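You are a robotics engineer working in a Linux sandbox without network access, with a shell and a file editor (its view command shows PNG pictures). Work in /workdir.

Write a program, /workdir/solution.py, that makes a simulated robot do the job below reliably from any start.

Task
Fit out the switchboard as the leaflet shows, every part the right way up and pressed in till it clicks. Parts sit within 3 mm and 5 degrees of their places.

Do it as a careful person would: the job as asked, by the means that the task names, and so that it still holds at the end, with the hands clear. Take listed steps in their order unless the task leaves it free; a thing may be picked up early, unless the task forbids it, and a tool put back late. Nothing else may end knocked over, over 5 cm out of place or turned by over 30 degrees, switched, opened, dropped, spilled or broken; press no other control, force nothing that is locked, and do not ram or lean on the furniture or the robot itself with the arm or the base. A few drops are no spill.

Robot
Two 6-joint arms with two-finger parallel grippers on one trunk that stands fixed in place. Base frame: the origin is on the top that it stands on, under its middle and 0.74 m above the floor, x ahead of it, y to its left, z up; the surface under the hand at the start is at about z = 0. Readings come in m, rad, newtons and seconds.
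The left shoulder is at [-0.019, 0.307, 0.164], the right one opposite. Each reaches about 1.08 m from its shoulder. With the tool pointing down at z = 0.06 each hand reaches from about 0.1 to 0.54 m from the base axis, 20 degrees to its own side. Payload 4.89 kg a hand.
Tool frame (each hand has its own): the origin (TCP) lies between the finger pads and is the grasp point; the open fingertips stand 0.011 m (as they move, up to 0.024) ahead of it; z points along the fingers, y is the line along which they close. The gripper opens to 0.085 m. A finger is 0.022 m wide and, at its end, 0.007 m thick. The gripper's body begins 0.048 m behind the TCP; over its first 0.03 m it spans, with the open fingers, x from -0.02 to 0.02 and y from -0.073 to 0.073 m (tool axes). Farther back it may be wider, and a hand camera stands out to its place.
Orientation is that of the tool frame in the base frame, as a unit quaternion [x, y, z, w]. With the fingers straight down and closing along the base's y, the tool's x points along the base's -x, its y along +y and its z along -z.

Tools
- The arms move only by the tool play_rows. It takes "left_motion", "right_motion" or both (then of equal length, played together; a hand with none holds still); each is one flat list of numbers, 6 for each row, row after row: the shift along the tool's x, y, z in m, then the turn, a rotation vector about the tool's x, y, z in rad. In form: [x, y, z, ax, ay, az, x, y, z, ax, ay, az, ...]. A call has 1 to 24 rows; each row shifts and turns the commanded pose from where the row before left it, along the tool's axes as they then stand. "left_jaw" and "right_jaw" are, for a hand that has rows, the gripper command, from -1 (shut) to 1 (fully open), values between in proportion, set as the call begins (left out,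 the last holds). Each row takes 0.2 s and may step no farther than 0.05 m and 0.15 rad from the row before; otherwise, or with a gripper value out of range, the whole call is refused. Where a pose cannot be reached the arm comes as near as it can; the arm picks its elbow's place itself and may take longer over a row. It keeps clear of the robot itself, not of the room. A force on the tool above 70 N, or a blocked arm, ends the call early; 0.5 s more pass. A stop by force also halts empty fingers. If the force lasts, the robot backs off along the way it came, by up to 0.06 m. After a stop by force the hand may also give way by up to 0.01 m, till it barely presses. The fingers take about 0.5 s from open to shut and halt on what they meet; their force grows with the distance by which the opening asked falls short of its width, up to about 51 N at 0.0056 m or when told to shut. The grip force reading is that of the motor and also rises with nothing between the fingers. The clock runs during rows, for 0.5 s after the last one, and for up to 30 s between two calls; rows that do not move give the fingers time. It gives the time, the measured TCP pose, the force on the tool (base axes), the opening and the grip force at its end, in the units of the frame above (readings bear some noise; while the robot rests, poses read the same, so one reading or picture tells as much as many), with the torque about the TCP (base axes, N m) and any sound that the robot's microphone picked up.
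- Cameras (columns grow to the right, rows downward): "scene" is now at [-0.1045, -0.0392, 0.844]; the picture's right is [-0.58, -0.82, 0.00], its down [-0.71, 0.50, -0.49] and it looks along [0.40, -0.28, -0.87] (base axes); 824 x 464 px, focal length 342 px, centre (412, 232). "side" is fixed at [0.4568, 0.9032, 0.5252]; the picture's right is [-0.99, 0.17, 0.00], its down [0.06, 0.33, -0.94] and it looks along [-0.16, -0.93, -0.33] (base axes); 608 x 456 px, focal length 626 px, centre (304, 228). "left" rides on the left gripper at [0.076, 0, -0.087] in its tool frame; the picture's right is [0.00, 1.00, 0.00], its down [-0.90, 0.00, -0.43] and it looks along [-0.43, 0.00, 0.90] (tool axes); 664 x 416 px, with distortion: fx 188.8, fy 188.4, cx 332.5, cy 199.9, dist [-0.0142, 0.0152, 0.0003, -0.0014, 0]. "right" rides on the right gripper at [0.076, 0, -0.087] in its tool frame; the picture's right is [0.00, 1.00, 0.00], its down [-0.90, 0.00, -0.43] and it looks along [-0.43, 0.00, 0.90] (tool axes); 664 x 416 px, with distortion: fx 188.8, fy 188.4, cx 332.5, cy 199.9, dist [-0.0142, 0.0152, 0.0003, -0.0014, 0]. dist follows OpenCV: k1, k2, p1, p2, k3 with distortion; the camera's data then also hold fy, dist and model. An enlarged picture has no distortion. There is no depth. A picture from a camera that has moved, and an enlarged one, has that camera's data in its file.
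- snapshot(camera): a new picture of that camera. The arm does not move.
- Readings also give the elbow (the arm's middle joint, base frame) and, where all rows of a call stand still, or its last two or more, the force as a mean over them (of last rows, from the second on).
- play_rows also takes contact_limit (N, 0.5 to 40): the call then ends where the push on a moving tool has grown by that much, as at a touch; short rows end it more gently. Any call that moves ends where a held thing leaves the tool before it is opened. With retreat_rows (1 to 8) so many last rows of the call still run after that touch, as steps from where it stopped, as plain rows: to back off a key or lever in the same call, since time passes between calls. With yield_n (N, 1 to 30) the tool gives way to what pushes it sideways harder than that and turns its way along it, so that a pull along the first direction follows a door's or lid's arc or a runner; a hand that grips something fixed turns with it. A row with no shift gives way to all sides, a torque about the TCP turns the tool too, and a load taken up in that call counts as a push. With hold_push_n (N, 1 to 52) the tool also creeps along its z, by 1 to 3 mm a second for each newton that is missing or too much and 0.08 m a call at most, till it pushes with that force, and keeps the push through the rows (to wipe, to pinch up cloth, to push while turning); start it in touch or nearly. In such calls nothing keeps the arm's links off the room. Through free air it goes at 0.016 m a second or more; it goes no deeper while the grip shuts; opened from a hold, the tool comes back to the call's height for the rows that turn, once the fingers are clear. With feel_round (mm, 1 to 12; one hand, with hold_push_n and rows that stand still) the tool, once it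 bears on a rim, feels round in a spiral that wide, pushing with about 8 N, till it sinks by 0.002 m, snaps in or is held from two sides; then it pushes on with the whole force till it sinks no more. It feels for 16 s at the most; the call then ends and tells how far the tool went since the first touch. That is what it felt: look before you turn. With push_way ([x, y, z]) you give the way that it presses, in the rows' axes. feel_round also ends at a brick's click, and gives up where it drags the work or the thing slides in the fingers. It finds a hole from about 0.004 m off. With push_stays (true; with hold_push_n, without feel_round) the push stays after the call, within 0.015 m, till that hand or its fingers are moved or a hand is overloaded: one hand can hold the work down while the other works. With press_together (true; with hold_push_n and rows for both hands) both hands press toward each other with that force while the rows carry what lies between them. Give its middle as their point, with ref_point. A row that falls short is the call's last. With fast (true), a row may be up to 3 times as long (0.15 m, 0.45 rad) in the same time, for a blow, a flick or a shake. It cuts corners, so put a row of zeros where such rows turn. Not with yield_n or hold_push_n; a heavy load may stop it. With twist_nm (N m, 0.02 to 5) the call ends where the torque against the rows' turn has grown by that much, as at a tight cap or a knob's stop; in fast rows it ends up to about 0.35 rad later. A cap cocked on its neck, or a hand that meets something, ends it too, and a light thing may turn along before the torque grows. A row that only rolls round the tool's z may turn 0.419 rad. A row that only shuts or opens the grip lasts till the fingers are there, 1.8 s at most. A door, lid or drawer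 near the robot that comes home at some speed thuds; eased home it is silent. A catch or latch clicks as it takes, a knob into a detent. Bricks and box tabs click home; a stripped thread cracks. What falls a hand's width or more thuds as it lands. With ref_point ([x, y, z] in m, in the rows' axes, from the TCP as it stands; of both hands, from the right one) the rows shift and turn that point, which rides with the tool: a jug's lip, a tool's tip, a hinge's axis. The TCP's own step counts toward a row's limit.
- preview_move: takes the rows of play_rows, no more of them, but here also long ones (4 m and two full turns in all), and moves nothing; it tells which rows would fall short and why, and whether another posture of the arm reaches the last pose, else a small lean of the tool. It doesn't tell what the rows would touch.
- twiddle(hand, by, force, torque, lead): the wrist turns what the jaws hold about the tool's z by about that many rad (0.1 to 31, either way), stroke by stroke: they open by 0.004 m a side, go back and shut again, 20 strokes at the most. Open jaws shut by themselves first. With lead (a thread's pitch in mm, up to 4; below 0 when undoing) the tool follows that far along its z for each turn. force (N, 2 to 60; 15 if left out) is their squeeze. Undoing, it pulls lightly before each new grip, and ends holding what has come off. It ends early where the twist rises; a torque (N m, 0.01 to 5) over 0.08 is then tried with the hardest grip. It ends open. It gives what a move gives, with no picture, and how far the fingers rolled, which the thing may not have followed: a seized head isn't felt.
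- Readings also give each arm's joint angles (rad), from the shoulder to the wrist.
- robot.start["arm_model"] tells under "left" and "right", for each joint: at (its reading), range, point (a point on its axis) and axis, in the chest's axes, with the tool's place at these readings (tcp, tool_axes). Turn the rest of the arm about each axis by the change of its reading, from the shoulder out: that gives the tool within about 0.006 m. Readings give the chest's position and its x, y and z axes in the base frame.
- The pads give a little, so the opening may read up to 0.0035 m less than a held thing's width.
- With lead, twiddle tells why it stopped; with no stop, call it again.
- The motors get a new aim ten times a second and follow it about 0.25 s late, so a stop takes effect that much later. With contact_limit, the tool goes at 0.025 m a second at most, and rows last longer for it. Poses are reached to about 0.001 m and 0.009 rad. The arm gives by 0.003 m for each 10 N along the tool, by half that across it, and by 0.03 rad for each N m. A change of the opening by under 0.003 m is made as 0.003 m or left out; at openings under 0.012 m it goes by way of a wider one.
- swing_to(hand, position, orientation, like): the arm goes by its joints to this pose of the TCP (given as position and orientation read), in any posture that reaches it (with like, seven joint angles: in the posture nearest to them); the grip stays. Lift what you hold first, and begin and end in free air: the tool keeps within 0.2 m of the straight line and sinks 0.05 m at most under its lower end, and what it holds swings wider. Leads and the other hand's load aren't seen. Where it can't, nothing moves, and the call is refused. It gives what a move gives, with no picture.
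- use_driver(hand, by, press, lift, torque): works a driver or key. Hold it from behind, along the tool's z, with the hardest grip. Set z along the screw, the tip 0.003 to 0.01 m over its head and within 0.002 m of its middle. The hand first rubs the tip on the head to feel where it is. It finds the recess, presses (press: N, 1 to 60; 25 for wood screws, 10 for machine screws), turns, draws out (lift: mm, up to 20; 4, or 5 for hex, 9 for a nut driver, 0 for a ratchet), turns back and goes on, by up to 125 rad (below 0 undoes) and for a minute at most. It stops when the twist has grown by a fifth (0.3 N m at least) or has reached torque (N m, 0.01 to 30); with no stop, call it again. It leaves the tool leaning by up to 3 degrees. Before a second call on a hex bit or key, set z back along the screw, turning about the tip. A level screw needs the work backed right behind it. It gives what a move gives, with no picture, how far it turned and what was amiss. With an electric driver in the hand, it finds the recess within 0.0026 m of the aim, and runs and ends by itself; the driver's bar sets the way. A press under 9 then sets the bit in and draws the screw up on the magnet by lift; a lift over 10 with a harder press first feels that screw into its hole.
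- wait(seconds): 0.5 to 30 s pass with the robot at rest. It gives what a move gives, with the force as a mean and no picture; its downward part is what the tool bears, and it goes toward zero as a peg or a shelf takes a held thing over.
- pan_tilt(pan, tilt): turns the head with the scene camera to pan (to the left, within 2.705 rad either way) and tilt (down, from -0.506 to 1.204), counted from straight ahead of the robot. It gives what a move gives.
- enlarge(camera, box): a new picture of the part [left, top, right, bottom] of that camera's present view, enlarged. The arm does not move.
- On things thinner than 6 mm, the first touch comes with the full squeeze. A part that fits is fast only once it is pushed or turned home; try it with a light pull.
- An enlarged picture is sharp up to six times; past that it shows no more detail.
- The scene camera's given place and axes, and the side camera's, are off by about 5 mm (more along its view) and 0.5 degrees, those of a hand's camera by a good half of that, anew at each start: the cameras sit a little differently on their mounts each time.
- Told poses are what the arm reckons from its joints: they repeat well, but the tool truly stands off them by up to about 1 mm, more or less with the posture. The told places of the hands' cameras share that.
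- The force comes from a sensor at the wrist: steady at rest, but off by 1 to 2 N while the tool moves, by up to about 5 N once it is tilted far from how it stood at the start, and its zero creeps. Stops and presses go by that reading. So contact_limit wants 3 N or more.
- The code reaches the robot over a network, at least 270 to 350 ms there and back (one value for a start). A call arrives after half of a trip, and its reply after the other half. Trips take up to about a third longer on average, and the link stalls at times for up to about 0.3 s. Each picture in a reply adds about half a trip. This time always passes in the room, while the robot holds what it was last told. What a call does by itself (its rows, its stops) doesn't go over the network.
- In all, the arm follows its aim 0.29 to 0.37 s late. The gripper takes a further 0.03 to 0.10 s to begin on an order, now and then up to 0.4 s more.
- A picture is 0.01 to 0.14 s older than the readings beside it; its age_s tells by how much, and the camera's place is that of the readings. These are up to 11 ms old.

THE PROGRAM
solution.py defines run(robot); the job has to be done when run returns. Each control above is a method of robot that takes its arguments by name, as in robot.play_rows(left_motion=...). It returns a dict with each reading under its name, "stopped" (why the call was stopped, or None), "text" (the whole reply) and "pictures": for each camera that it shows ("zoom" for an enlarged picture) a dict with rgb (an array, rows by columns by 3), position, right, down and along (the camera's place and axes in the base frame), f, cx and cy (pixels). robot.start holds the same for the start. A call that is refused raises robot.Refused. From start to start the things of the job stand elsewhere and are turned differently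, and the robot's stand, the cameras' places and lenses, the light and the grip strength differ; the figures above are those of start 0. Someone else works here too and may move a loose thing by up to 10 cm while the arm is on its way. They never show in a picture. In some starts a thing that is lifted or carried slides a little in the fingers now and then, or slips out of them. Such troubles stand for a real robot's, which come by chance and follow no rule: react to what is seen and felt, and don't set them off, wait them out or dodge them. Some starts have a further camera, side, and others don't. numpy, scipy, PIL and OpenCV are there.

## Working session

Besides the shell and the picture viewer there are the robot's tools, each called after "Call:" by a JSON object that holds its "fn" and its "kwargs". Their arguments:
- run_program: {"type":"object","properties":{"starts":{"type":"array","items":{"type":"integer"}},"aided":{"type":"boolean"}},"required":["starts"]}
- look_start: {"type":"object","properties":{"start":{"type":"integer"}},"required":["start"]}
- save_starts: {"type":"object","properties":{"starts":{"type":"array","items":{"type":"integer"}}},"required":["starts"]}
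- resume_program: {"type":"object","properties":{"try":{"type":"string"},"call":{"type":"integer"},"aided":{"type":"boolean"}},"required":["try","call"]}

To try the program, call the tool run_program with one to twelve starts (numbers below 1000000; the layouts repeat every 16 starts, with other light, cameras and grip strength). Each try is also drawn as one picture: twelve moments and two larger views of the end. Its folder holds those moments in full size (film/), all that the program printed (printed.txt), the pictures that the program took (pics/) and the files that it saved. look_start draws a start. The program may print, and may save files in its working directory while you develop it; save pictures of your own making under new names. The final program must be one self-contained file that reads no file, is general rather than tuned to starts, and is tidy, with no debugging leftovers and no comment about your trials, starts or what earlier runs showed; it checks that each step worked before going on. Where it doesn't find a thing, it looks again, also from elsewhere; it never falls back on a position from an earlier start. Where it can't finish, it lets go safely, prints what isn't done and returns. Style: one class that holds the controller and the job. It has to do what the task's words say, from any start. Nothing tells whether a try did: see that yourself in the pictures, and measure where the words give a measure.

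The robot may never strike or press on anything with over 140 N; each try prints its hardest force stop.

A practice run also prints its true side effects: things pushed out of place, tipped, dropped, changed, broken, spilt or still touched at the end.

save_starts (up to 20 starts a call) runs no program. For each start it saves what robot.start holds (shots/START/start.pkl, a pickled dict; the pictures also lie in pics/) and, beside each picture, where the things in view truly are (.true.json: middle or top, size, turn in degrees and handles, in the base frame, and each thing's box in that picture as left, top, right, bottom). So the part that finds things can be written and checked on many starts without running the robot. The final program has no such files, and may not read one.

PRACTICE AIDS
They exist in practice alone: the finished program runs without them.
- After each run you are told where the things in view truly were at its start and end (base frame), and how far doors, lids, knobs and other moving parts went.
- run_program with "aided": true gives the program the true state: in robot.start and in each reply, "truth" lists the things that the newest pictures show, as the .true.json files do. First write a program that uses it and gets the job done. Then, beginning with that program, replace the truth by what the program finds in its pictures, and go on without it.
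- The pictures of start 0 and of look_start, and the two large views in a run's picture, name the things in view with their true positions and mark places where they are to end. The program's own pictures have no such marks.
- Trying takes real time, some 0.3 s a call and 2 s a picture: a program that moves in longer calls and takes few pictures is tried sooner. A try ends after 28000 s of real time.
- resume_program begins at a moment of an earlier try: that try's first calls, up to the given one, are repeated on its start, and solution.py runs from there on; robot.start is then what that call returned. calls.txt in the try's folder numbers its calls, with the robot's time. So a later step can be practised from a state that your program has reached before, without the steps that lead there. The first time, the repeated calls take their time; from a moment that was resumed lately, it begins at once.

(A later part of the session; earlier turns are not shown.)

```bash
cd /workdir/dev; cat core.py parts.py
```

```text
from types import SimpleNamespace as Record

import cv2
import numpy as np
from scipy.optimize import least_squares
from scipy.spatial.transform import Rotation

MM = 0.001
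EX, EY, EZ = np.eye(3)


# ---------------------------------------------------------------- geometry

def unit(v):
    return v / np.maximum(np.linalg.norm(v, axis=-1, keepdims=True), 1e-12)


def wrap(angle, period=2 * np.pi):
    return (angle + period / 2) % period - period / 2


def rigid(shift=(0, 0, 0), turn=(0, 0, 0)):
    """The 4 x 4 pose with this shift and this rotation vector."""
    pose = np.eye(4)
    pose[:3, :3] = cv2.Rodrigues(np.array(turn, float))[0]
    pose[:3, 3] = shift
    return pose


def flat(x, y, z, yaw=0.0):
    return rigid((x, y, z), (0, 0, yaw))


def inverse(pose):
    back = np.eye(4)
    back[:3, :3] = pose[:3, :3].T
    back[:3, 3] = -pose[:3, :3].T @ pose[:3, 3]
    return back


def twist(pose):
    """Shift and rotation vector of a pose, as six numbers."""
    return np.r_[pose[:3, 3], Rotation.from_matrix(pose[:3, :3]).as_rotvec()]


def apply(pose, points):
    return np.asarray(points, float) @ pose[:3, :3].T + pose[:3, 3]


def yaw_of(pose):
    return np.arctan2(pose[1, 0], pose[0, 0])


def project(view, points):
    local = apply(inverse(view.pose), points)
    return view.f * local[..., :2] / np.maximum(local[..., 2:], 1e-3) + view.centre


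def back_project(view, pixels, height):
    """Where the rays of these pixels meet the level plane at this height."""
    slopes = (np.asarray(pixels, float) - view.centre) / view.f
    rays = np.concatenate([slopes, np.ones_like(slopes[..., :1])], -1) @ view.pose[:3, :3].T
    eye = view.pose[:3, 3]
    return eye + rays * (height - eye[2]) / np.minimum(rays[..., 2:], -1e-3)


def sample(image, pixels):
    """Bilinear samples of an image at an (n, m, 2) array of pixels."""
    return cv2.remap(image, pixels.astype(np.float32), None, cv2.INTER_LINEAR,
                     borderMode=cv2.BORDER_REPLICATE)


def hidden(points, eye, solids, grow=0.0):
    """Which points lie behind one of the solids, each a (pose, rows of low and high corner)."""
    result = np.zeros(len(points), bool)
    for pose, boxes in solids:
        back = inverse(pose)
        start = apply(back, points)[:, None]
        way = apply(back, eye) - start
        way[np.abs(way) < 1e-9] = 1e-9
        low, high = (boxes[:, :3] - grow - start) / way, (boxes[:, 3:] + grow - start) / way
        enter, leave = np.minimum(low, high).max(-1), np.maximum(low, high).min(-1)
        result |= ((enter < leave) & (leave > 0) & (enter < 1)).any(1)
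    return result


# ------------------------------------------------------------- edge models
# An edge model is an array of samples. Each row holds a point, the edge's direction, the
# normals of the two faces that meet there, the radius that rounds it, the length it stands
# for and whether the picture has to brighten (1) or darken (-1) outward across it. The
# builders take millimetres.

def edge(start, end, face, side, radius=0.0, step=2.0, contrast=0):
    start, end, face, side = (np.array(v, float) for v in (start, end, face, side))
    length = np.linalg.norm(end - start)
    count = max(1, int(length / step))
    points = start + np.outer((np.arange(count) + 0.5) / count, end - start) - radius * (face + side)
    rest = np.r_[unit(end - start), face, side, radius * MM, length / count * MM, contrast]
    return np.c_[points * MM, np.tile(rest, (count, 1))]


def outline(x, y, width, length, z, face=1, inward=False, corner=0.6, **style):
    """The four level edges of a block's top (face 1) or bottom (-1), or of a window."""
    rows = []
    for side, along, reach, span in ((EX, EY, width, length), (EY, EX, length, width)):
        for sign in (1, -1):
            middle, half = np.array([x, y, z]) + sign * side * reach / 2, along * (span / 2 - corner)
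            rows.append(edge(middle - half, middle + half, face * EZ,
                             -sign * side if inward else sign * side, **style))
    return np.vstack(rows)


def uprights(x, y, width, length, low, high, radius=0.0, step=2.0):
    return np.vstack([edge((x + i * width / 2, y + j * length / 2, low),
                           (x + i * width / 2, y + j * length / 2, high), i * EX, j * EY, radius, step)
                      for i in (1, -1) for j in (1, -1)])


def circle(x, y, z, radius, face=1):
    """The top (face 1) or bottom (-1) rim of an upright cylinder, or a painted dot."""
    count = int(np.clip(4 * radius, 8, 40))
    angles = 2 * np.pi * np.arange(count) / count
    out = np.c_[np.cos(angles), np.sin(angles), np.zeros(count)]
    return np.c_[((x, y, z) + radius * out) * MM, np.cross(EZ, out), np.tile(face * EZ, (count, 1)), out,
                 np.tile((0, min(2 * np.pi / count, 0.35) * radius * MM, 0), (count, 1))]


def flanks(x, y, low, high, radius):
    """The two lines along which an upright cylinder is seen against its background."""
    ends, none = ((x, y, low), (x, y, high)), np.zeros(3)
    return np.vstack([edge(*ends, none, none, radius, 1.0), edge(*ends[::-1], none, none, radius, 1.0)])


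def dome(z, radius):
    """The line along which the upper half of a ball is seen against its background."""
    rows = circle(0, 0, z, radius)
    rows[:, :3], rows[:, 6:12], rows[:, 12] = z * MM * EZ, np.r_[0, 0, 0, EZ], radius * MM
    return rows


def block(x, y, width, length, low, high):
    return np.array([x - width / 2, y - length / 2, low, x + width / 2, y + length / 2, high]) * MM


def visible_edges(view, model, pose, solids=()):
    """The samples of a model that a view shows: points in the model's frame, pixels, outward normals."""
    eye = apply(inverse(pose), view.pose[:3, 3])
    points, along, face, side = (model.edges[:, i:i + 3] for i in (0, 3, 6, 9))
    sight = unit(eye - points)
    facing, siding = (face * sight).sum(1), (side * sight).sum(1)
    round_flank = ~face.any(1)
    across = unit(np.cross(along, sight))
    inward = (across * (face + side)).sum(1) < 0
    across[inward] *= -1
    along = np.where(inward[:, None], -along, along)
    crease = (facing > 0) & (siding > 0)
    points = points + model.edges[:, 12:13] * np.where(crease[:, None], unit(face + side), across)
    keep = np.where(round_flank, ~inward, (facing > 0.08) | (siding > 0.15))
    keep &= np.abs((along * sight).sum(1)) < 0.93
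    keep &= ~(crease & (np.minimum(facing, siding) < 0.04))
    keep[keep] = ~hidden(points[keep] + sight[keep] * MM, eye, [(np.eye(4), model.inner)], -0.3 * MM)
    world = apply(pose, points)
    pixels = project(view, world)
    size = np.array(view.image.shape[1::-1])
    keep &= ((pixels > 4) & (pixels < size - 5)).all(1)
    keep[keep] = ~hidden(world[keep], view.pose[:3, 3], list(solids) + view.solids, 0.8 * MM)
    points, world, pixels = points[keep], world[keep], pixels[keep]
    stride = project(view, world + (along[keep] * model.edges[keep, 13:14]) @ pose[:3, :3].T) - pixels
    trust = np.where(crease[keep] & (model.edges[keep, 12] > 0), 0.25, 1.0)
    scale = view.f / apply(inverse(view.pose), world)[:, 2]
    return Record(points=points, pixels=pixels, stride=stride, trust=trust, scale=scale, keep=keep,
                  normal=unit(stride[:, ::-1] * (-1, 1)), contrast=model.edges[keep, 14:])


def edge_strength(view, seen, reach):
    """Colour gradient across each seen edge sample, at each whole pixel within the reach."""
    offsets = np.arange(-reach - 1, reach + 2)
    line = seen.pixels[:, None] + offsets[:, None] * seen.normal[:, None]
    profile = np.mean([sample(view.image, line + share * seen.stride[:, None])
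                       for share in (-0.4, -0.2, 0, 0.2, 0.4)], 0)
    rise = profile[:, 2:] - profile[:, :-2]
    slope = np.linalg.norm(rise, axis=-1) * (rise.sum(-1) * seen.contrast >= 0)
    return slope * 110 / (cv2.dilate(profile[:, 1:-1].mean(-1), np.ones((1, 13))) + 30)


def match_edges(view, model, pose, solids, reach):
    """Pair the model's visible samples with the picture's edges within the reach (metres)."""
    seen = visible_edges(view, model, pose, solids)
    if len(seen.points) == 0:
        seen.found, seen.weight = seen.pixels, seen.trust
        return seen
    limit = np.maximum(reach * seen.scale, 1.5)
    span = int(limit.max()) + 2
    strength = edge_strength(view, seen, span)
    offsets = np.arange(-span + 1, span)
    left, middle, right = strength[:, :-2], strength[:, 1:-1], strength[:, 2:]
    peaks = (middle >= left) & (middle > right) & (np.abs(offsets) <= limit[:, None] + 0.5)
    merit = peaks * middle * np.exp(-(offsets / limit[:, None]) ** 2)
    best, rows = merit.argmax(1), np.arange(len(merit))
    left, middle, right = left[rows, best], middle[rows, best], right[rows, best]
    shift = offsets[best] + 0.5 * (left - right) / np.minimum(left - 2 * middle + right, -1e-6)
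    clear = merit[rows, best] > 0
    seen.found = seen.pixels + np.where(clear, shift, 0)[:, None] * seen.normal
    seen.weight = clear * seen.trust * np.clip((middle - 2.5) / 6, 0, 1)
    return seen


def edge_errors(view, seen, pose):
    """Distance in metres of each matched sample from its edge in the picture."""
    return ((project(view, apply(pose, seen.points)) - seen.found) * seen.normal).sum(1) / seen.scale


def edge_slopes(view, seen, pose):
    """How each sample's distance changes with a small shift and turn in the model's frame."""
    slopes = (seen.pixels - view.centre) / view.f
    push = np.c_[seen.normal, -(slopes * seen.normal).sum(1)] @ view.pose[:3, :3].T @ pose[:3, :3]
    return np.c_[push, np.cross(seen.points, push)]


def search_poses(view, model, pose, solids, moves, slack=0.15 * MM, most=1):
    """Of many small moves in the model's frame, take those that lay most edges on edges."""
    seen = visible_edges(view, model, pose, solids)
    if len(seen.points) < 8:
        return [pose]
    slopes = (edge_slopes(view, seen, pose).T * seen.scale).astype(np.float32)
    span = min(int(np.abs(moves[::len(moves) // 500 + 1] @ slopes).max()) + 2, 150)
    strength = np.tanh(np.maximum(edge_strength(view, seen, span) - 2, 0) / 12).astype(np.float32)
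    strength = cv2.dilate(strength, np.ones((1, 2 * int(slack * np.median(seen.scale) + 0.5) + 1)))
    some = np.arange(0, len(strength), len(strength) // 300 + 1)
    scores = np.concatenate([
        strength[some, np.clip(batch.astype(np.float32) @ slopes[:, some] + span + 0.5, 0, 2 * span).astype(int)]
        @ seen.trust[some] for batch in np.array_split(moves, len(moves) // 4000 + 1)])
    best = []
    for move in moves[np.argsort(-scores)[:300]]:
        if len(best) < most and all(np.std((move - other) @ slopes / seen.scale) > 2 * slack for other in best):
            best.append(move)
    return [pose @ rigid(move[:3], move[3:]) for move in best]


def search_pose(view, model, pose, solids, moves):
    return search_poses(view, model, pose, solids, moves)[0]


def move_grid(*ranges):
    """All combinations of moves; each range is (direction as six numbers, extent, step)."""
    steps = [np.arange(-round(extent / step), round(extent / step) + 1) * step for _, extent, step in ranges]
    amounts = np.stack(np.meshgrid(*steps), -1).reshape(-1, len(ranges))
    return amounts @ np.array([direction for direction, _, _ in ranges], float)


def refine_pose(views, model, pose, spread, solids=(), reaches=(0.9, 0.6, 0.4, 0.35), prior=None):
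    """Fit a pose to the edges in the views; spread is the prior's deviation in the model's frame."""
    prior = pose if prior is None else prior
    stiffness = np.diag(1 / np.square(spread))
    support = count = 0
    for reach in reaches:
        matches = [(view, match_edges(view, model, pose, solids, reach * MM)) for view in views]
        matches = [(view, seen) for view, seen in matches if len(seen.points)]
        if not matches:
            return Record(pose=pose, support=0.0, count=0)
        weight = np.concatenate([seen.weight for _, seen in matches])
        slopes = np.vstack([edge_slopes(view, seen, pose) for view, seen in matches])
        grain = np.concatenate([np.maximum(0.3 * reach * MM, 0.4 / seen.scale) for _, seen in matches])
        for _ in range(4):
            errors = np.concatenate([edge_errors(view, seen, pose) for view, seen in matches])
            robust = weight / (1 + (errors / grain) ** 2) / (3 * grain) ** 2
            step = np.linalg.solve(slopes.T * robust @ slopes + stiffness,
                                   -slopes.T @ (robust * errors) - stiffness @ twist(inverse(prior) @ pose))
            pose = pose @ rigid(step[:3], step[3:])
        count = sum(seen.trust.sum() for _, seen in matches)
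        support = (weight * (np.abs(errors) < 2 * grain)).sum() / count
    return Record(pose=pose, support=support, count=count)


def rectify(view, pose, half_width, half_length, pitch):
    """The picture as it lies on the x-y plane of a pose: x to the right, y upward."""
    xs, ys = np.arange(-half_width, half_width, pitch), np.arange(half_length, -half_length, -pitch)
    grid = np.stack([*np.meshgrid(xs + pitch / 2, ys - pitch / 2), np.zeros((len(ys), len(xs)))], -1)
    return sample(view.image, project(view, apply(pose, grid)))


# --------------------------------------------------------------- the parts
# A part's frame has its origin under its middle, x along the rows and y toward its top.
# A paint is the log of brightness, of red over green and of blue over green, less the table's.

PAINTS = {
    'table': (0, 0, 0), 'white': (0.75, 0.14, 0.04), 'cream': (0.65, 0.16, -0.07),
    'grey': (0.33, 0.12, 0.09), 'slate': (0.07, 0.1, 0.11), 'dark': (-0.45, 0.12, 0.09),
    'black': (-1.0, 0.12, 0.09), 'red': (0.0, 1.0, 0.02),
    'yellow': (0.31, 0.29, -0.8), 'green': (-0.18, -0.9, -0.67), 'blue': (0.07, -0.28, 0.52),
    'orange': (0.12, 0.62, -1.0), 'pink': (0.2, 0.49, 0.12),
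}
UNIT = 22.37
ROW_Y = 30
FRAME_TOP = 14
FACE_LOW, FACE_TOP = 22, 30
PIN_LENGTH = 16
NO_EDGES = np.zeros((0, 15))


def dot(paint, x, y, z, radius):
    edges = circle(x, y, z, radius)
    return Record(paint=paint, corners=edges[:, :3], edges=edges)


def patch(paint, x, y, z, width, length, edges=None, **style):
    corners = np.array([(x + i * width / 2, y + j * length / 2, z)
                        for i, j in ((1, 1), (-1, 1), (-1, -1), (1, -1))]) * MM
    return Record(paint=paint, corners=corners,
                  edges=outline(x, y, width, length, z, **style) if edges is None else edges)


def lettering(paint, y, width):
    return patch(paint, 0, y, FACE_TOP, width, 2, NO_EDGES)


def make_kind(family, size, marks, edges=(), inner=(), turns=2):
    """A kind of part. Its first mark is its face; turns is how many ways that outline fits."""
    return Record(family=family, size=np.array(size) * MM, marks=marks, turns=turns, inner=np.array(inner),
                  edges=np.vstack([mark.edges for mark in marks] + list(edges)))


def make_module(units, paint, marks, edges=(), inner=(), height=FACE_TOP):
    width = units * UNIT - 0.6
    body = width - 1.9
    edges = [*edges, outline(0, 0, width, 45, FACE_LOW, -1, radius=0.6),
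             uprights(0, 0, width, 45, FACE_LOW + 1, FACE_TOP - 1, 0.6),
             uprights(0, 0, body, 38, 3.5, FACE_LOW - 1), outline(0, 0, body, 38, 3, -1)]
    inner = [*inner, block(0, 0, width, 45, FACE_LOW, FACE_TOP), block(0, 0, body, 38, 3, FACE_LOW)]
    face = patch(paint, 0, 0, FACE_TOP, width, 45, radius=0.6, contrast=paint == 'dark')
    return make_kind('module', (width, 45, height), [face, *marks], edges, inner, 2 * units)


def make_switch(paint, bar):
    paddle = [edge((side * 9.05, -19, 33.8), (side * 9.05, 19, 31.3), EZ, side * EX) for side in (1, -1)]
    paddle.append(edge((-9, -19, 33.8), (9, -19, 33.8), EZ, -EY))
    return make_module(1, paint, [patch(bar, 0, 12.85, 31.7, 10, 3.6, corner=0.3, step=1)], paddle,
                       [block(0, y, 18.1, 9.5, FACE_TOP, 32.5 - y / 15) for y in (-14.25, -4.75, 4.75, 14.25)], 33.8)


def make_regulator(paint, dots, word):
    angles = np.radians(205 - 46 * np.arange(6))
    marks = [dot(dots, 17.25 * np.cos(angle), 17.25 * np.sin(angle), FACE_TOP, 1.2 + 0.25 * index)
             for index, angle in enumerate(angles)]
    return make_module(2, paint, [*marks, lettering('slate', -18.5, word)],
                       [circle(0, 0, 38.6, 2.9)], [block(0, 0, 5, 5, FACE_TOP, 39)], 40)


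def make_socket(paint):
    return make_module(2, paint, [dot('dark', 0, 13, FACE_TOP, 3.7)] + [
        mark for side in (1, -1)
        for mark in (dot('dark', side * 8.2, 3, FACE_TOP, 2.35), dot('black', side * 9.5, -7, FACE_TOP, 2.9))])


def make_knob(paint, radius):
    return make_kind('knob', (2 * radius, 2 * radius, 16), [dot(paint, 0, 0, 14, radius)],
                     [circle(0, 0, 16, radius - 2), flanks(0, 0, 1, 13, radius), circle(0, 0, 0, radius, -1)],
                     [block(0, 0, 1.4 * radius, 1.4 * radius, 0, 14)], 1)


def make_plug(paint, width, length, high, marks, edges=(), inner=(), height=None):
    return make_kind('plug', (width, length, height or high),
                     [patch(paint, 0, 0, high, width, length, radius=4.3, corner=4.3, contrast=paint == 'dark'), *marks],
                     [uprights(0, 0, width, length, 4.3, high - 4.3, 4.3),
                      outline(0, 0, width, length, 0, -1, radius=4.3, corner=4.3), *edges],
                     [block(0, 0, width - 2.6, length - 2.6, 1.3, high - 1.3), *inner], 1)


def make_plate(paint, width, length, high, thick, windows, rail, marks=()):
    face = patch(paint, 0, 0, high, width, length, radius=0.5, corner=7, step=4)
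    holes = [patch('table', x, y, high, wide, long, inward=True, step=4) for x, y, wide, long in windows]
    far, end = windows[0][1] + windows[0][3] / 2, max(x + wide / 2 for x, _, wide, _ in windows)
    bars = [(0, 0, width, rail)]
    for side in (1, -1):
        bars += [(0, side * (far + length / 2) / 2, width, length / 2 - far),
                 (side * (end + width / 2) / 2, 0, width / 2 - end, length)]
    lower = [outline(x, y, wide, long, high - thick, -1, inward=True, step=4) for x, y, wide, long in windows]
    return make_kind('plate', (width, length, high), [face, *holes, *marks], lower,
                     [block(*bar, high - thick, high) for bar in bars], 2 if marks else 1)


def make_box():
    rim = patch('white', 0, 0, BOX_RIM, 244, 144, radius=0.9, corner=7, step=4, contrast=-1)
    edges = [outline(0, 0, 244, 144, 8, -1, corner=7, step=4, contrast=-1)]
    walls = [wall for side in (1, -1) for wall in (block(side * 120, 0, 4, 144, 0, BOX_RIM - 0.4),
                                                   block(0, side * 70, 244, 4, 0, BOX_RIM - 0.4))]
    return make_kind('box', (244, 144, BOX_RIM), [rim], edges, walls, 1)


def slots():
    """Each module of the leaflet, in its order, with its middle on the grid frame."""
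    for y, row in ((ROW_Y, TOP_ROW), (-ROW_Y, BOTTOM_ROW)):
        left = -4.5 * UNIT
        for name in row:
            width = UNIT * round(KINDS[name].size[0] / MM / UNIT)
            yield name, left + width / 2, y
            left += width


def make_frame():
    windows = []
    for name, x, y in slots():
        half = KINDS[name].size[0] / MM / 2 - 0.45
        left, right = max(x - half, -99.6), min(x + half, 99.6)
        windows.append(((left + right) / 2, y, right - left, 39))
    arrow = Record(paint='yellow', edges=NO_EDGES,
                   corners=np.array([(-10, 54, FRAME_TOP), (10, 54, FRAME_TOP), (0, 66, FRAME_TOP)]) * MM)
    return make_plate('slate', 240, 140, FRAME_TOP, 4, windows, 21, [arrow])


BOX_RIM = 54.2
TOP_ROW = ('pilot lamp', 'rocker switch', 'rocker switch', 'rocker switch', 'bell push',
           'fan regulator', 'dimmer')
BOTTOM_ROW = ('power switch', 'white socket', 'rocker switch', 'rocker switch', 'charging port',
              'power switch', 'grey socket')
KINDS = {
    'box': make_box(),
    'cover plate': make_plate('cream', 252, 152, 12, 6, [(0, y, 201.8, 46) for y in (ROW_Y, -ROW_Y)], 14),
    'rocker switch': make_switch('white', 'dark'),
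    'power switch': make_switch('red', 'white'),
    'pilot lamp': make_module(1, 'white', [patch('green', 0, 7.5, 32.5, 15, 19, radius=1, corner=1),
                                           lettering('slate', -13, 16)],
                              inner=[block(0, 7.5, 14, 18, FACE_TOP, 32.3)], height=32.5),
    'bell push': make_module(1, 'yellow', [dot('dark', 0, -6, 31.8, 8.45), lettering('slate', 13, 15)], height=33),
    'charging port': make_module(1, 'dark', [patch('white', 0, 5.4, 30.3, 14.4, 7.4, step=1),
                                             patch('blue', 0, 5.4, 30.3, 12.1, 5.1, step=1),
                                             lettering('white', -12, 12)]),
    'fan regulator': make_regulator('white', 'blue', 12),
    'dimmer': make_regulator('grey', 'orange', 18),
    'white socket': make_socket('white'),
    'grey socket': make_socket('grey'),
    'blue knob': make_knob('blue', 13.85),
    'orange knob': make_knob('orange', 11.9),
    'night light': make_plug('pink', 36, 34, 18.8, [patch('white', 0, 0, 26, 27, 27, NO_EDGES)],
                             [dome(27.5, 15), flanks(0, 0, 20, 27, 15), circle(0, 0, 18.8, 15, -1)],
                             [block(0, 0, *sides, 17, 33) for sides in ((21, 21), (27, 10), (10, 27))], 42.5),
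    'phone adaptor': make_plug('dark', 35.6, 21.5, 42.3, [patch('white', 0, 0, 42.3, 13.4, 6, step=1),
                                                          patch('dark', 0, 0, 42.3, 11.4, 4, NO_EDGES)]),
}
KINDS['grid frame'] = make_frame()


def make_step(name, place, hover, catch, squareness=(20, 20, 12), spot=None, straddle=0):
    """A part's seat in the box, the heights over it to aim from and to let go at, how square it has to hang
    (mrad), where to press it and how wide to keep the fingers for that."""
    spot = (0, 0, KINDS[name].size[2] / MM) if spot is None else spot
    return Record(name=name, kind=KINDS[name], shift=np.array(place) * MM, hover=hover * MM, catch=catch * MM,
                  squareness=np.array(squareness) / 1000, spot=np.array(spot) * MM, straddle=straddle * MM)


def leaflet():
    """The steps of the leaflet in their order."""
    steps = [make_step('grid frame', (0, 0, 44), 24, 4, (8, 5, 2.5))]
    faces = {}
    for name, x, y in slots():
        faces[name] = np.array([x, y, 36 + FACE_TOP])
        style = dict(spot=(0, 0, FACE_TOP), straddle=16) if name in ('fan regulator', 'dimmer') else {}
        steps.append(make_step(name, (x, y, 36), 37, 16, **style))
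    return steps + [
        make_step('cover plate', (0, 0, 52), 28, 13, (12, 8, 2.5), (0, 3.5, 12)),
        make_step('blue knob', faces['fan regulator'] + (0, 0, 1), 22, 4, (20, 20, 999)),
        make_step('orange knob', faces['dimmer'] + (0, 0, 1), 22, 4, (20, 20, 999)),
        make_step('phone adaptor', faces['grey socket'] + (0, -7, 0), 28, 7),
        make_step('night light', faces['white socket'] + (0, -7, 0), 28, 7, spot=(0, 5, 43))]
```

```bash
cd /workdir/dev; cat detect.py paths.py
```

```text
# ---------------------------------------------------------- finding things

SHIFT_X, SHIFT_Y, SHIFT_Z, TURN_X, TURN_Y, TURN_Z = np.eye(6)
WORK_AREA = np.array([(0.0, -1.1), (0.62, 0.2)])
LEAST_MERIT = 0.2
REST_TOP = 21.6


def log_colours(image):
    logs = np.log(image + 6)
    return np.dstack([logs.mean(-1), logs[..., 0] - logs[..., 1], logs[..., 2] - logs[..., 1]])


def pixel_grid(view):
    return np.dstack(np.meshgrid(*map(np.arange, view.image.shape[1::-1])))


def table_tint(views):
    """The commonest tint on the work area, which is the table's."""
    tints = []
    for view in views:
        ground = back_project(view, pixel_grid(view), 0)[..., :2]
        inside = ((ground > WORK_AREA[0]) & (ground < WORK_AREA[1])).all(-1)
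        tints.append(cv2.GaussianBlur(log_colours(view.image), (0, 0), 2)[inside][::5, 1:])
    counts, *steps = np.histogram2d(*np.vstack(tints).T, bins=120, range=[(-0.6, 0.6)] * 2)
    peak = np.unravel_index(cv2.GaussianBlur(counts, (0, 0), 1.5).argmax(), counts.shape)
    return np.array([step[index] + 0.005 for step, index in zip(steps, peak)])


def paint_map(view, tint):
    """Each pixel's log colour, less that of the table near it."""
    colours = log_colours(cv2.GaussianBlur(view.image, (0, 0), 0.7))
    smooth = cv2.GaussianBlur(colours, (0, 0), 2)
    table = (np.linalg.norm(smooth[..., 1:] - tint, axis=-1) < 0.05).astype(np.float32)
    sums = cv2.resize(np.dstack([colours[..., 0] * table, table]), None, fx=1 / 8, fy=1 / 8,
                      interpolation=cv2.INTER_AREA)
    sums = cv2.GaussianBlur(sums, (0, 0), 4) + 0.01 * sums.mean((0, 1)) + 1e-9
    brightness = cv2.resize(sums[..., 0] / sums[..., 1], table.shape[::-1])
    return (colours - np.dstack([brightness, np.broadcast_to(tint, (*table.shape, 2))])).astype(np.float32)


def paint_share(paints, name):
    """For each pixel, the odds that it shows this paint rather than the table or anything else."""
    paint = np.array(PAINTS[name], np.float32)
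    chroma = 0.06 + 0.25 * np.linalg.norm(paint[1:] - PAINTS['grey'][1:])
    own = np.exp(-0.5 * (((paints - paint) / (0.25, chroma, chroma)) ** 2).sum(-1))
    table = np.exp(-0.5 * ((paints / (0.3, 0.05, 0.05)) ** 2).sum(-1))
    return (own / (own + table + 0.08)).astype(np.float32)


def fill(canvas, corners, value):
    cv2.fillPoly(canvas, [np.rint(corners * 16).astype(np.int32)], value, cv2.LINE_8, 4)


def stencil(kind, yaw, pitch):
    """Weights that reward the face's paint on the face, and fine it around the face and in its windows."""
    half = int(np.hypot(*kind.size[:2]) / 2 / pitch) + 5
    face, plain = np.zeros((2, 6 * half + 3, 6 * half + 3), np.float32)
    turn = flat(0, 0, 0, yaw)
    for index, mark in enumerate(kind.marks):
        corners = apply(turn, mark.corners)[:, :2] * (3, -3) / pitch + 3 * half + 1
        if index == 0 or mark.paint == 'table':
            fill(face, corners, float(index == 0))
        fill(plain, corners, float(index == 0))
    ring = cv2.dilate(face, cv2.getStructuringElement(cv2.MORPH_ELLIPSE, (19, 19))) - face
    weights = plain / plain.sum() - ring / ring.sum()
    return 9 * cv2.resize(weights, (2 * half + 1,) * 2, interpolation=cv2.INTER_AREA)


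def rough_places(view, paints, kind):
    """Upright poses at which the view shows this kind's outline in its paint, the likeliest first."""
    height = kind.marks[0].corners[0, 2] + (REST_TOP * MM if kind.family == 'plug' else 0)
    pitch = np.clip(kind.size[:2].max() / 30, 1.3 * MM, 4 * MM)
    ground = back_project(view, pixel_grid(view)[::15, ::15], height).reshape(-1, 3)[:, :2]
    low, high = np.maximum(ground.min(0), WORK_AREA[0]), np.minimum(ground.max(0), WORK_AREA[1])
    if (high - low < 10 * pitch).any():
        return []
    xs, ys = np.arange(low[0], high[0], pitch), np.arange(high[1], low[1], -pitch)
    pixels = project(view, np.dstack([*np.meshgrid(xs, ys), np.full((len(ys), len(xs)), height)]))
    share = cv2.GaussianBlur(paint_share(paints, kind.marks[0].paint), (0, 0),
                             0.3 * pitch * view.f / (view.pose[2, 3] - height))
    share = cv2.remap(share, pixels.astype(np.float32), None, cv2.INTER_LINEAR)
    lopsided = len(kind.marks) > 1 and kind.turns == 2
    span = 1 if kind.family == 'knob' else 90 if kind.turns == 4 else 360 if lopsided else 180
    yaws = np.radians(np.arange(0, span, 10 if kind.size[0] < 0.1 else 5) - 90)
    scores = np.array([cv2.filter2D(share, -1, stencil(kind, yaw, pitch), borderType=cv2.BORDER_CONSTANT)
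                       for yaw in yaws])
    best = scores.max(0)
    reach = int(kind.size[:2].min() / pitch) | 1
    rows, columns = np.nonzero((best > 0.27) & (best == cv2.dilate(best, np.ones((reach, reach)))))
    found = [Record(score=best[row, column],
                    pose=flat(xs[column], ys[row], height - kind.marks[0].corners[0, 2],
                              yaws[scores[:, row, column].argmax()]))
             for row, column in zip(rows, columns)]
    return sorted(found, key=lambda place: -place.score)


def likeness(view, kind, pose, solids=()):
    """How well the marks on a face agree with the picture, from -1 to 1; None if too little shows."""
    outlines = [project(view, apply(pose, mark.corners)) for mark in kind.marks]
    size = np.array(view.image.shape[1::-1])
    low, high = (np.clip(bound, 0, size).astype(int) for bound in (outlines[0].min(0), outlines[0].max(0) + 1))
    if (high - low < 8).any():
        return None
    drawn = np.full((*(high - low)[::-1], 3), PAINTS[kind.marks[0].paint], np.float32)
    face = np.zeros(drawn.shape[:2], np.uint8)
    middle = kind.marks[0].corners.mean(0)
    inset = middle + (kind.marks[0].corners - middle) * (1 - 4.5 * MM / kind.size)
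    fill(face, project(view, apply(pose, inset)) - low, 1)
    for mark, corners in zip(kind.marks[1:], outlines[1:]):
        fill(drawn, corners - low, PAINTS[mark.paint])
    rows, columns = np.nonzero(face)
    level = Record(**{**vars(view), 'pose': inverse(pose) @ view.pose})
    points = apply(pose, back_project(level, np.c_[columns, rows] + low, middle[2]))
    clear = ~hidden(points, view.pose[:3, 3], list(solids) + view.solids, MM)
    if clear.sum() < 0.4 * cv2.contourArea(outlines[0].astype(np.float32)):
        return None
    blur = max(1.0, 0.4 * MM * view.f / np.linalg.norm(pose[:3, 3] - view.pose[:3, 3]))
    seen = log_colours(view.image[low[1]:high[1], low[0]:high[0]])
    pair = [cv2.GaussianBlur(image, (0, 0), sigma)[rows[clear], columns[clear]]
            for image, sigma in ((drawn, np.hypot(blur, 0.6)), (seen, 0.7 * blur))]
    slopes = np.c_[np.ones(clear.sum()), rows[clear], columns[clear]]
    pair = [(values - slopes @ np.linalg.lstsq(slopes, values, rcond=None)[0]).ravel() for values in pair]
    return float(unit(pair[0]) @ unit(pair[1]))


def level_moves(kind, extent, turn):
    """Moves in a part's own plane, in steps that its edges can tell apart."""
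    step = max(0.4 * MM, extent / 10)
    ranges = [(SHIFT_X, extent, step), (SHIFT_Y, extent, step)]
    if kind.family != 'knob':
        ranges.append((TURN_Z, turn, max(2 * step / kind.size[:2].max(), turn / 6)))
    return move_grid(*ranges)


def fit_level(views, kind, pose, extent, turn, solids=(), lift=0.3 * MM):
    """Fit a part that lies level within this extent and turn of a pose."""
    for share in (1, 0.3) if extent > 3 * MM else (1,):
        pose = search_pose(views[0], kind, pose, solids, level_moves(kind, extent * share, turn * share))
    if lift > 0.5 * MM:
        moves = move_grid(*[(way, 2 * lift, 0.4 * MM) for way in (SHIFT_X, SHIFT_Y, SHIFT_Z)])
        pose = search_pose(views[0], kind, pose, solids, moves)
    spin = 1e-5 if kind.family == 'knob' else 0.05
    grain = max(1.0, 1.5e3 * np.linalg.norm(pose[:3, 3] - views[0].pose[:3, 3]) / views[0].f)
    return refine_pose(views, kind, pose, (3 * MM, 3 * MM, lift, 1e-4, 1e-4, spin), solids,
                       np.array([0.9, 0.6, 0.45, 0.4]) * grain)


def recognise(view, name, place):
    """Fit a kind at a rough place, turn it the way its marks lie and rate the result."""
    kind = KINDS[name]
    extent, turn = (3 * MM, 0.12) if kind.size[0] < 0.1 else (7 * MM, 0.06)
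    fit = fit_level([view], kind, place.pose, extent, turn)
    alike = 0.7
    if len(kind.marks) > 1:
        ways = [fit.pose @ flat(0, 0, 0, 2 * np.pi * way / kind.turns) for way in range(kind.turns)]
        rates = [likeness(view, kind, way) or 0 for way in ways]
        fit, alike = fit_level([view], kind, ways[np.argmax(rates)], extent / 3, turn / 3), max(rates)
    return Record(name=name, pose=fit.pose, merit=max(alike, 0) * np.sqrt(place.score * fit.support))


def footprint(thing, grow=0.0):
    size = KINDS[thing.name].size[:2] + 2 * grow
    return tuple(thing.pose[:2, 3] / MM), tuple(size / MM), np.degrees(yaw_of(thing.pose))


def overlap(first, second):
    return cv2.rotatedRectangleIntersection(first, second)[0] != cv2.INTERSECT_NONE


def find_things(views, tint, names, solids=()):
    """The things of this list of names that stand in the views and not behind the solids, the surest first."""
    found = []
    for view in views:
        paints = paint_map(view, tint)
        for name in set(names):
            kind = KINDS[name]
            places = [place for place in rough_places(view, paints, kind)
                      if not hidden(apply(place.pose, [kind.size * EZ]), view.pose[:3, 3], solids)[0]]
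            most = names.count(name) + 3 * (kind.size[0] < 0.1)
            found += [recognise(view, name, place) for place in places[:most]]
    kept, missing = [], list(names)
    for thing in sorted(found, key=lambda thing: -thing.merit):
        if thing.merit > LEAST_MERIT and thing.name in missing and not any(
                overlap(footprint(thing, -4 * MM), footprint(other, -4 * MM)) for other in kept):
            kept.append(thing)
            missing.remove(thing.name)
    return kept


# ------------------------------------------------------- the arm and its hand

ARM_BASE = np.array([0.06, -0.42])
CAMERA_TILT = np.radians(25.5)
TOLD_MOUNT = np.array([[0, -np.cos(CAMERA_TILT), -np.sin(CAMERA_TILT), 0.0765], [1, 0, 0, 0],
                       [0, -np.sin(CAMERA_TILT), np.cos(CAMERA_TILT), -0.0874], [0, 0, 0, 1]])
FULL_OPENING = 0.085
FINGER_WIDTH = 0.022
CLEAR_RADIUS = 0.27
CAMERA_BOX = (0.04, -0.03, -0.125, 0.1, 0.03, -0.075)


def pointing_down(position, heading, lean=0.0):
    """A tool pose with its camera toward the heading; a positive lean raises the camera."""
    return flat(*position, heading) @ rigid(turn=(np.pi, 0, 0)) @ rigid(turn=(0, lean, 0))


def raised(pose, height):
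    return rigid((0, 0, height)) @ pose


def outward(pose, distance):
    """The pose shifted away from the arm's base."""
    return rigid(distance * unit(np.r_[pose[:2, 3] - ARM_BASE, 0])) @ pose


def tip_reach(opening):
    """How far ahead of the TCP the fingertips stand at this opening."""
    return 0.011 + 0.057 * (np.sqrt(1 - (opening / 0.114 - 0.103) ** 2) - 0.767)


def finger_boxes(opening):
    """The fingers and the gripper's body in the tool frame."""
    gap, tip = opening / 2, tip_reach(opening)
    boxes = [(-0.04, -0.045, -0.14, 0.04, 0.045, -0.06), (-0.02, -0.072, -0.1, 0.02, 0.072, -0.05)]
    for side in (1, -1):
        for half, thick, front, back in ((0.011, 0.0075, 0, 0.018), (0.012, 0.015, 0.018, 0.041),
                                         (0.016, 0.031, 0.041, 0.075)):
            near, far = sorted((side * gap, side * (gap + thick)))
            boxes.append((-half, near, tip - back, half, far, tip - front))
    return np.array(boxes)


def straight(start, end, stride=0.045, swing=0.14):
    """Poses along a straight move, without its start."""
    shift, turn = end[:3, 3] - start[:3, 3], twist(inverse(start) @ end)[3:]
    count = int(np.ceil(max(np.linalg.norm(shift) / stride, np.linalg.norm(turn) / swing, 1)))
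    return [rigid(shift * share) @ start @ rigid(turn=turn * share) for share in np.arange(1, count + 1) / count]


def bearing(points):
    return np.arctan2(points[..., 1] - ARM_BASE[1], points[..., 0] - ARM_BASE[0])


def shoulder_angle(wrist):
    return bearing(wrist) - np.arcsin(min(1, 0.134 / np.linalg.norm(wrist[:2] - ARM_BASE)))


def attitude(pose):
    """A tool's lean, and its heading from its bearing, counted so that the last joint never wraps."""
    axis = np.cross(-EZ, pose[:3, 2])
    lean = unit(axis) * np.arctan2(np.linalg.norm(axis), -pose[2, 2])
    wrist = pose[:3, 3] - 0.242 * pose[:3, 2]
    shoulder = shoulder_angle(wrist)
    heading = shoulder + (yaw_of(rigid(turn=-lean) @ pose) - shoulder) % (2 * np.pi)
    return np.r_[lean, heading - bearing(pose[:3, 3])]


def winding(start, end):
    """How far the hand turns about the vertical between two poses."""
    return abs(attitude(end)[3] + bearing(end[:3, 3]) - attitude(start)[3] - bearing(start[:3, 3]))


def detour(start, end):
    """Poses from one pose to another that keep away from the arm's own base, without the start."""
    shares = np.linspace(0, 1, 200)[:, None]
    points = (1 - shares) * start[:3, 3] + shares * end[:3, 3]
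    ring = ARM_BASE[0] + np.sqrt(np.maximum(CLEAR_RADIUS ** 2 - (points[:, 1] - ARM_BASE[1]) ** 2, 0))
    ramp = np.minimum(shares, 1 - shares)[:, 0] * np.linalg.norm(end[:2, 3] - start[:2, 3])
    points[:, 0] += np.clip(ring - points[:, 0], 0, 2 * ramp)
    angles = (1 - shares) * attitude(start) + shares * attitude(end)
    angles[:, 3] += bearing(points)
    steps = np.maximum(np.linalg.norm(np.diff(points, axis=0), axis=1) / 0.044,
                       np.linalg.norm(np.diff(angles, axis=0), axis=1) / 0.135)
    covered = np.r_[0, np.cumsum(steps + 1e-9)]
    marks = np.linspace(0, covered[-1], int(covered[-1]) + 2)[1:]
    states = np.array([np.interp(marks, covered, column) for column in np.c_[points, angles].T]).T
    poses = [rigid(state[:3], state[3:6]) @ pointing_down((0, 0, 0), state[6]) for state in states]
    for index in range(len(poses) - 1):
        for _ in range(10):
            if arm_margin(poses[index]) < 0.015:
                poses[index] = outward(poses[index], 5 * MM)
    return [pose for before, after in zip([start] + poses, poses) for pose in straight(before, after, 0.049, 0.149)]


def route(start, end, height):
    """Poses that rise to a height, cross over and come down on the end pose."""
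    up, over = (raised(pose, max(0, height - pose[2, 3])) for pose in (start, end))
    return ((straight(start, up) if up[2, 3] > start[2, 3] else []) + detour(up, over)
            + (straight(over, end) if over[2, 3] > end[2, 3] else []))


def rows_between(poses):
    return [float(number) for before, after in zip(poses, poses[1:]) for number in twist(inverse(before) @ after)]


def arm_margin(pose):
    """How far the arm is, at this tool pose, from folding onto itself or winding its wrist to the end."""
    shoulder = np.r_[ARM_BASE, 0.163]
    wrist = pose[:3, 3] - 0.242 * pose[:3, 2]
    out, side = flat(0, 0, 0, shoulder_angle(wrist))[:3, :2].T
    link = unit(np.cross(pose[:3, 2], side))
    forearm_end = wrist - 0.1 * link - shoulder
    span = np.hypot(forearm_end @ out, forearm_end[2])
    slant = np.arctan2(forearm_end @ out, forearm_end[2]) - np.arccos(min(1, (0.027 + span ** 2) / (0.85 * span)))
    upper_arm = np.sin(slant) * out + np.cos(slant) * EZ
    hand = apply(pose, [(0, 0, -0.092), TOLD_MOUNT[:3, 3]]) - shoulder - 0.132 * side
    gaps = np.linalg.norm(hand - np.outer(np.maximum(hand @ upper_arm, 0), upper_arm), axis=1) - (0.155, 0.103)
    return min(span - 0.154, *gaps, 0.2 * (3.05 - np.arccos(np.clip(-pose[:3, 0] @ link, -1, 1))))


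def column_margin(pose, height):
    return min(arm_margin(raised(pose, lift)) for lift in np.linspace(0, max(height - pose[2, 3], 0), 4))


def hand_points(opening):
    """Points all through the fingers, the gripper and its camera, in the tool frame."""
    clouds = []
    for box in np.vstack([finger_boxes(opening), CAMERA_BOX]):
        step = 3 * MM if box[5] > 0 else 12 * MM
        axes = [np.linspace(low, high, int((high - low) / step) + 2) for low, high in box.reshape(2, 3).T]
        clouds.append(np.stack(np.meshgrid(*axes), -1).reshape(-1, 3))
    return np.vstack(clouds)


def headroom(points, solids, margin):
    """How far points can sink before they meet the table or one of these level solids."""
    room = points[:, 2].min()
    for pose, boxes in solids:
        local = apply(inverse(pose), points)
        for box in boxes:
            over = ((local[:, :2] > box[:2] - margin) & (local[:, :2] < box[3:5] + margin)).all(1)
            room = min(room, local[over, 2].min(initial=np.inf) - box[5])
    return room


def bounds(thing):
    """The level block that holds a thing, however it lies."""
    along = thing.pose[:2, np.abs(thing.pose[2, :3]).argmin()]
    level = flat(*thing.pose[:2, 3], 0, np.arctan2(along[1], along[0]))
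    corners = surroundings(KINDS[thing.name], inverse(level) @ thing.pose, 0)
    return level, np.r_[corners.min(0), corners.max(0)][None]


def make_grip(point, heading, lean, width, beyond=0, cost=0):
    """A way to hold a part: the tool's pose in its frame, with the fingertips so far beyond a point (mm)."""
    pose = pointing_down(np.array(point) * MM, np.radians(heading), np.radians(lean))
    return Record(pose=pose @ rigid((0, 0, beyond * MM - tip_reach(width * MM))), width=width * MM,
                  cost=cost + (lean / 20) ** 2 * (2 if lean < 0 else 1), label=(heading, lean, point[1]))


def grips_for(name):
    kind = KINDS[name]
    width, length, _ = kind.size / MM
    leans = (0, 8, 16, 24, 32, 40, 48, -8, -16, -24)
    if kind.family == 'module':
        return [grip for lean in leans for way in (0, 180) for grip in (
            make_grip((max(0, 14 - width / 2), 0, 26), way, lean, length, 8),
            make_grip((0, 0, 26), way + 90, lean, width, 2.5, cost=1.5),
            make_grip((0, -12, 26), way + 90, lean, width, 2.5, cost=4))]
    if name == 'grid frame':
        return [make_grip((0, 25, 12), way, lean, UNIT + 1.5, 8) for lean in (0, 8, -8) for way in (90, 270)]
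    if name == 'cover plate':
        return [make_grip((UNIT, 0, 9), way, lean, 14, 5 - abs(lean) / 8) for lean in (0, 8, 16, -8) for way in (0, 180)]
    if kind.family == 'knob':
        return [make_grip((0, 0, 8), way, lean, width, 4) for lean in (0, 8, 16) for way in range(0, 360, 45)]
    return [make_grip((0, 0, kind.marks[0].corners[0, 2] / MM - 10), way + turn, lean, span, 5)
            for lean in leans for way in (0, 180) for turn, span in ((0, length), (90, width))]


def box_corners(low, high):
    return np.stack(np.meshgrid(*zip(low, high)), -1).reshape(-1, 3)


def surroundings(kind, pose, margin):
    """The corners of a part's bounds, grown sideways by a margin."""
    half = kind.size[:2] / 2 + margin
    return apply(pose, box_corners((*-half, -PIN_LENGTH * MM * (kind.family == 'plug')), (*half, kind.size[2])))


def solve_mount(views, box, mount):
    """Fit the hand camera's true place on the tool, and the box's pose, to views of the box."""
    kind = KINDS['box']
    spread = np.r_[[3 * MM] * 3, [0.008] * 3, 0.01, 0.02, 0.02, 0.5 * MM, 0.05, [0.35 * MM] * 3 * len(views)]
    focals = [view.f for view in views]

    def arrange(state):
        for view, focal, slack in zip(views, focals, state[11:].reshape(-1, 3)):
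            view.pose, view.f = rigid(slack) @ view.tool @ mount @ rigid(state[:3], state[3:6]), focal * (1 + state[6])
        return box @ flat(*state[7:11])

    def residuals(state):
        pose = arrange(state)
        return np.concatenate([state / spread] + [
            edge_errors(view, seen, pose) * seen.scale * np.sqrt(seen.weight) for view, seen in matches])

    state = np.zeros(len(spread))
    moves = move_grid((SHIFT_X, 9 * MM, 0.75 * MM), (SHIFT_Y, 9 * MM, 0.75 * MM), (SHIFT_Z, 6 * MM, 1.5 * MM),
                      (TURN_Z, 0.024, 0.008))
    poses = [search_pose(view, kind, box, (), moves) for view in views]
    for reach in (1.5, 2.5, 1.2, 0.8):
        matches = [(view, match_edges(view, kind, pose, (), reach * MM)) for view, pose in zip(views, poses)]
        state = least_squares(residuals, state, loss='cauchy', f_scale=0.7, x_scale=spread).x
        poses = [arrange(state)] * len(views)
    return mount @ rigid(state[:3], state[3:6]), poses[0], state


def in_hand(view):
    """A view as it stands in the tool's frame."""
    back = inverse(view.tool)
    return Record(**{**vars(view), 'pose': back @ view.pose,
                     'solids': [(back @ pose, boxes) for pose, boxes in view.solids]})


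def fit_held(views, held, widely=False):
    """Fit a part's pose in the tool's frame near its last one or, after a slide, widely."""
    views, grip = [in_hand(view) for view in views], held.grip
    axes, pivot = grip.pose[:3, :3].T, apply(grip.pose, (0, 0, tip_reach(grip.width) - 4 * MM))
    closing = np.abs(axes[1]) > 0.7
    spread = np.r_[np.where(closing, 0.6 * MM, 1.5 * MM), np.where(closing, 0.03, 0.012)]
    near = refine_pose(views, held.kind, held.pose, spread)
    if not widely:
        return near
    step = MM / np.clip(held.kind.size[:2].max() / 2, 0.025, 0.06)
    moves = move_grid(*[(np.r_[axis, 0, 0, 0], extent, MM) for axis, extent in zip(axes, (5 * MM, 0, 6 * MM))],
                      *[(np.r_[np.cross(pivot, axis), axis], extent, step)
                        for axis, extent in zip(axes, (0.08, 0.16, 0.05))])
    fits = [refine_pose(views, held.kind, start, 2 * spread, reaches=(1.6, 1.2, 0.9, 0.6, 0.4, 0.35))
            for view in views for start in search_poses(view, held.kind, held.pose, (), moves, 0.5 * MM, 6)]
    wide = max(fits, key=lambda fit: fit.support)
    return wide if wide.support > near.support + 0.03 else near


def assembly(steps):
    """One edge model of the parts of these steps in their seats, or of the bare box."""
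    placed = [(step.kind, step.shift) for step in steps] or [(KINDS['box'], np.zeros(3))]
    return Record(edges=np.vstack([kind.edges + np.r_[shift, np.zeros(12)] for kind, shift in placed]),
                  inner=np.vstack([kind.inner + np.tile(shift, 2) for kind, shift in placed]))
```

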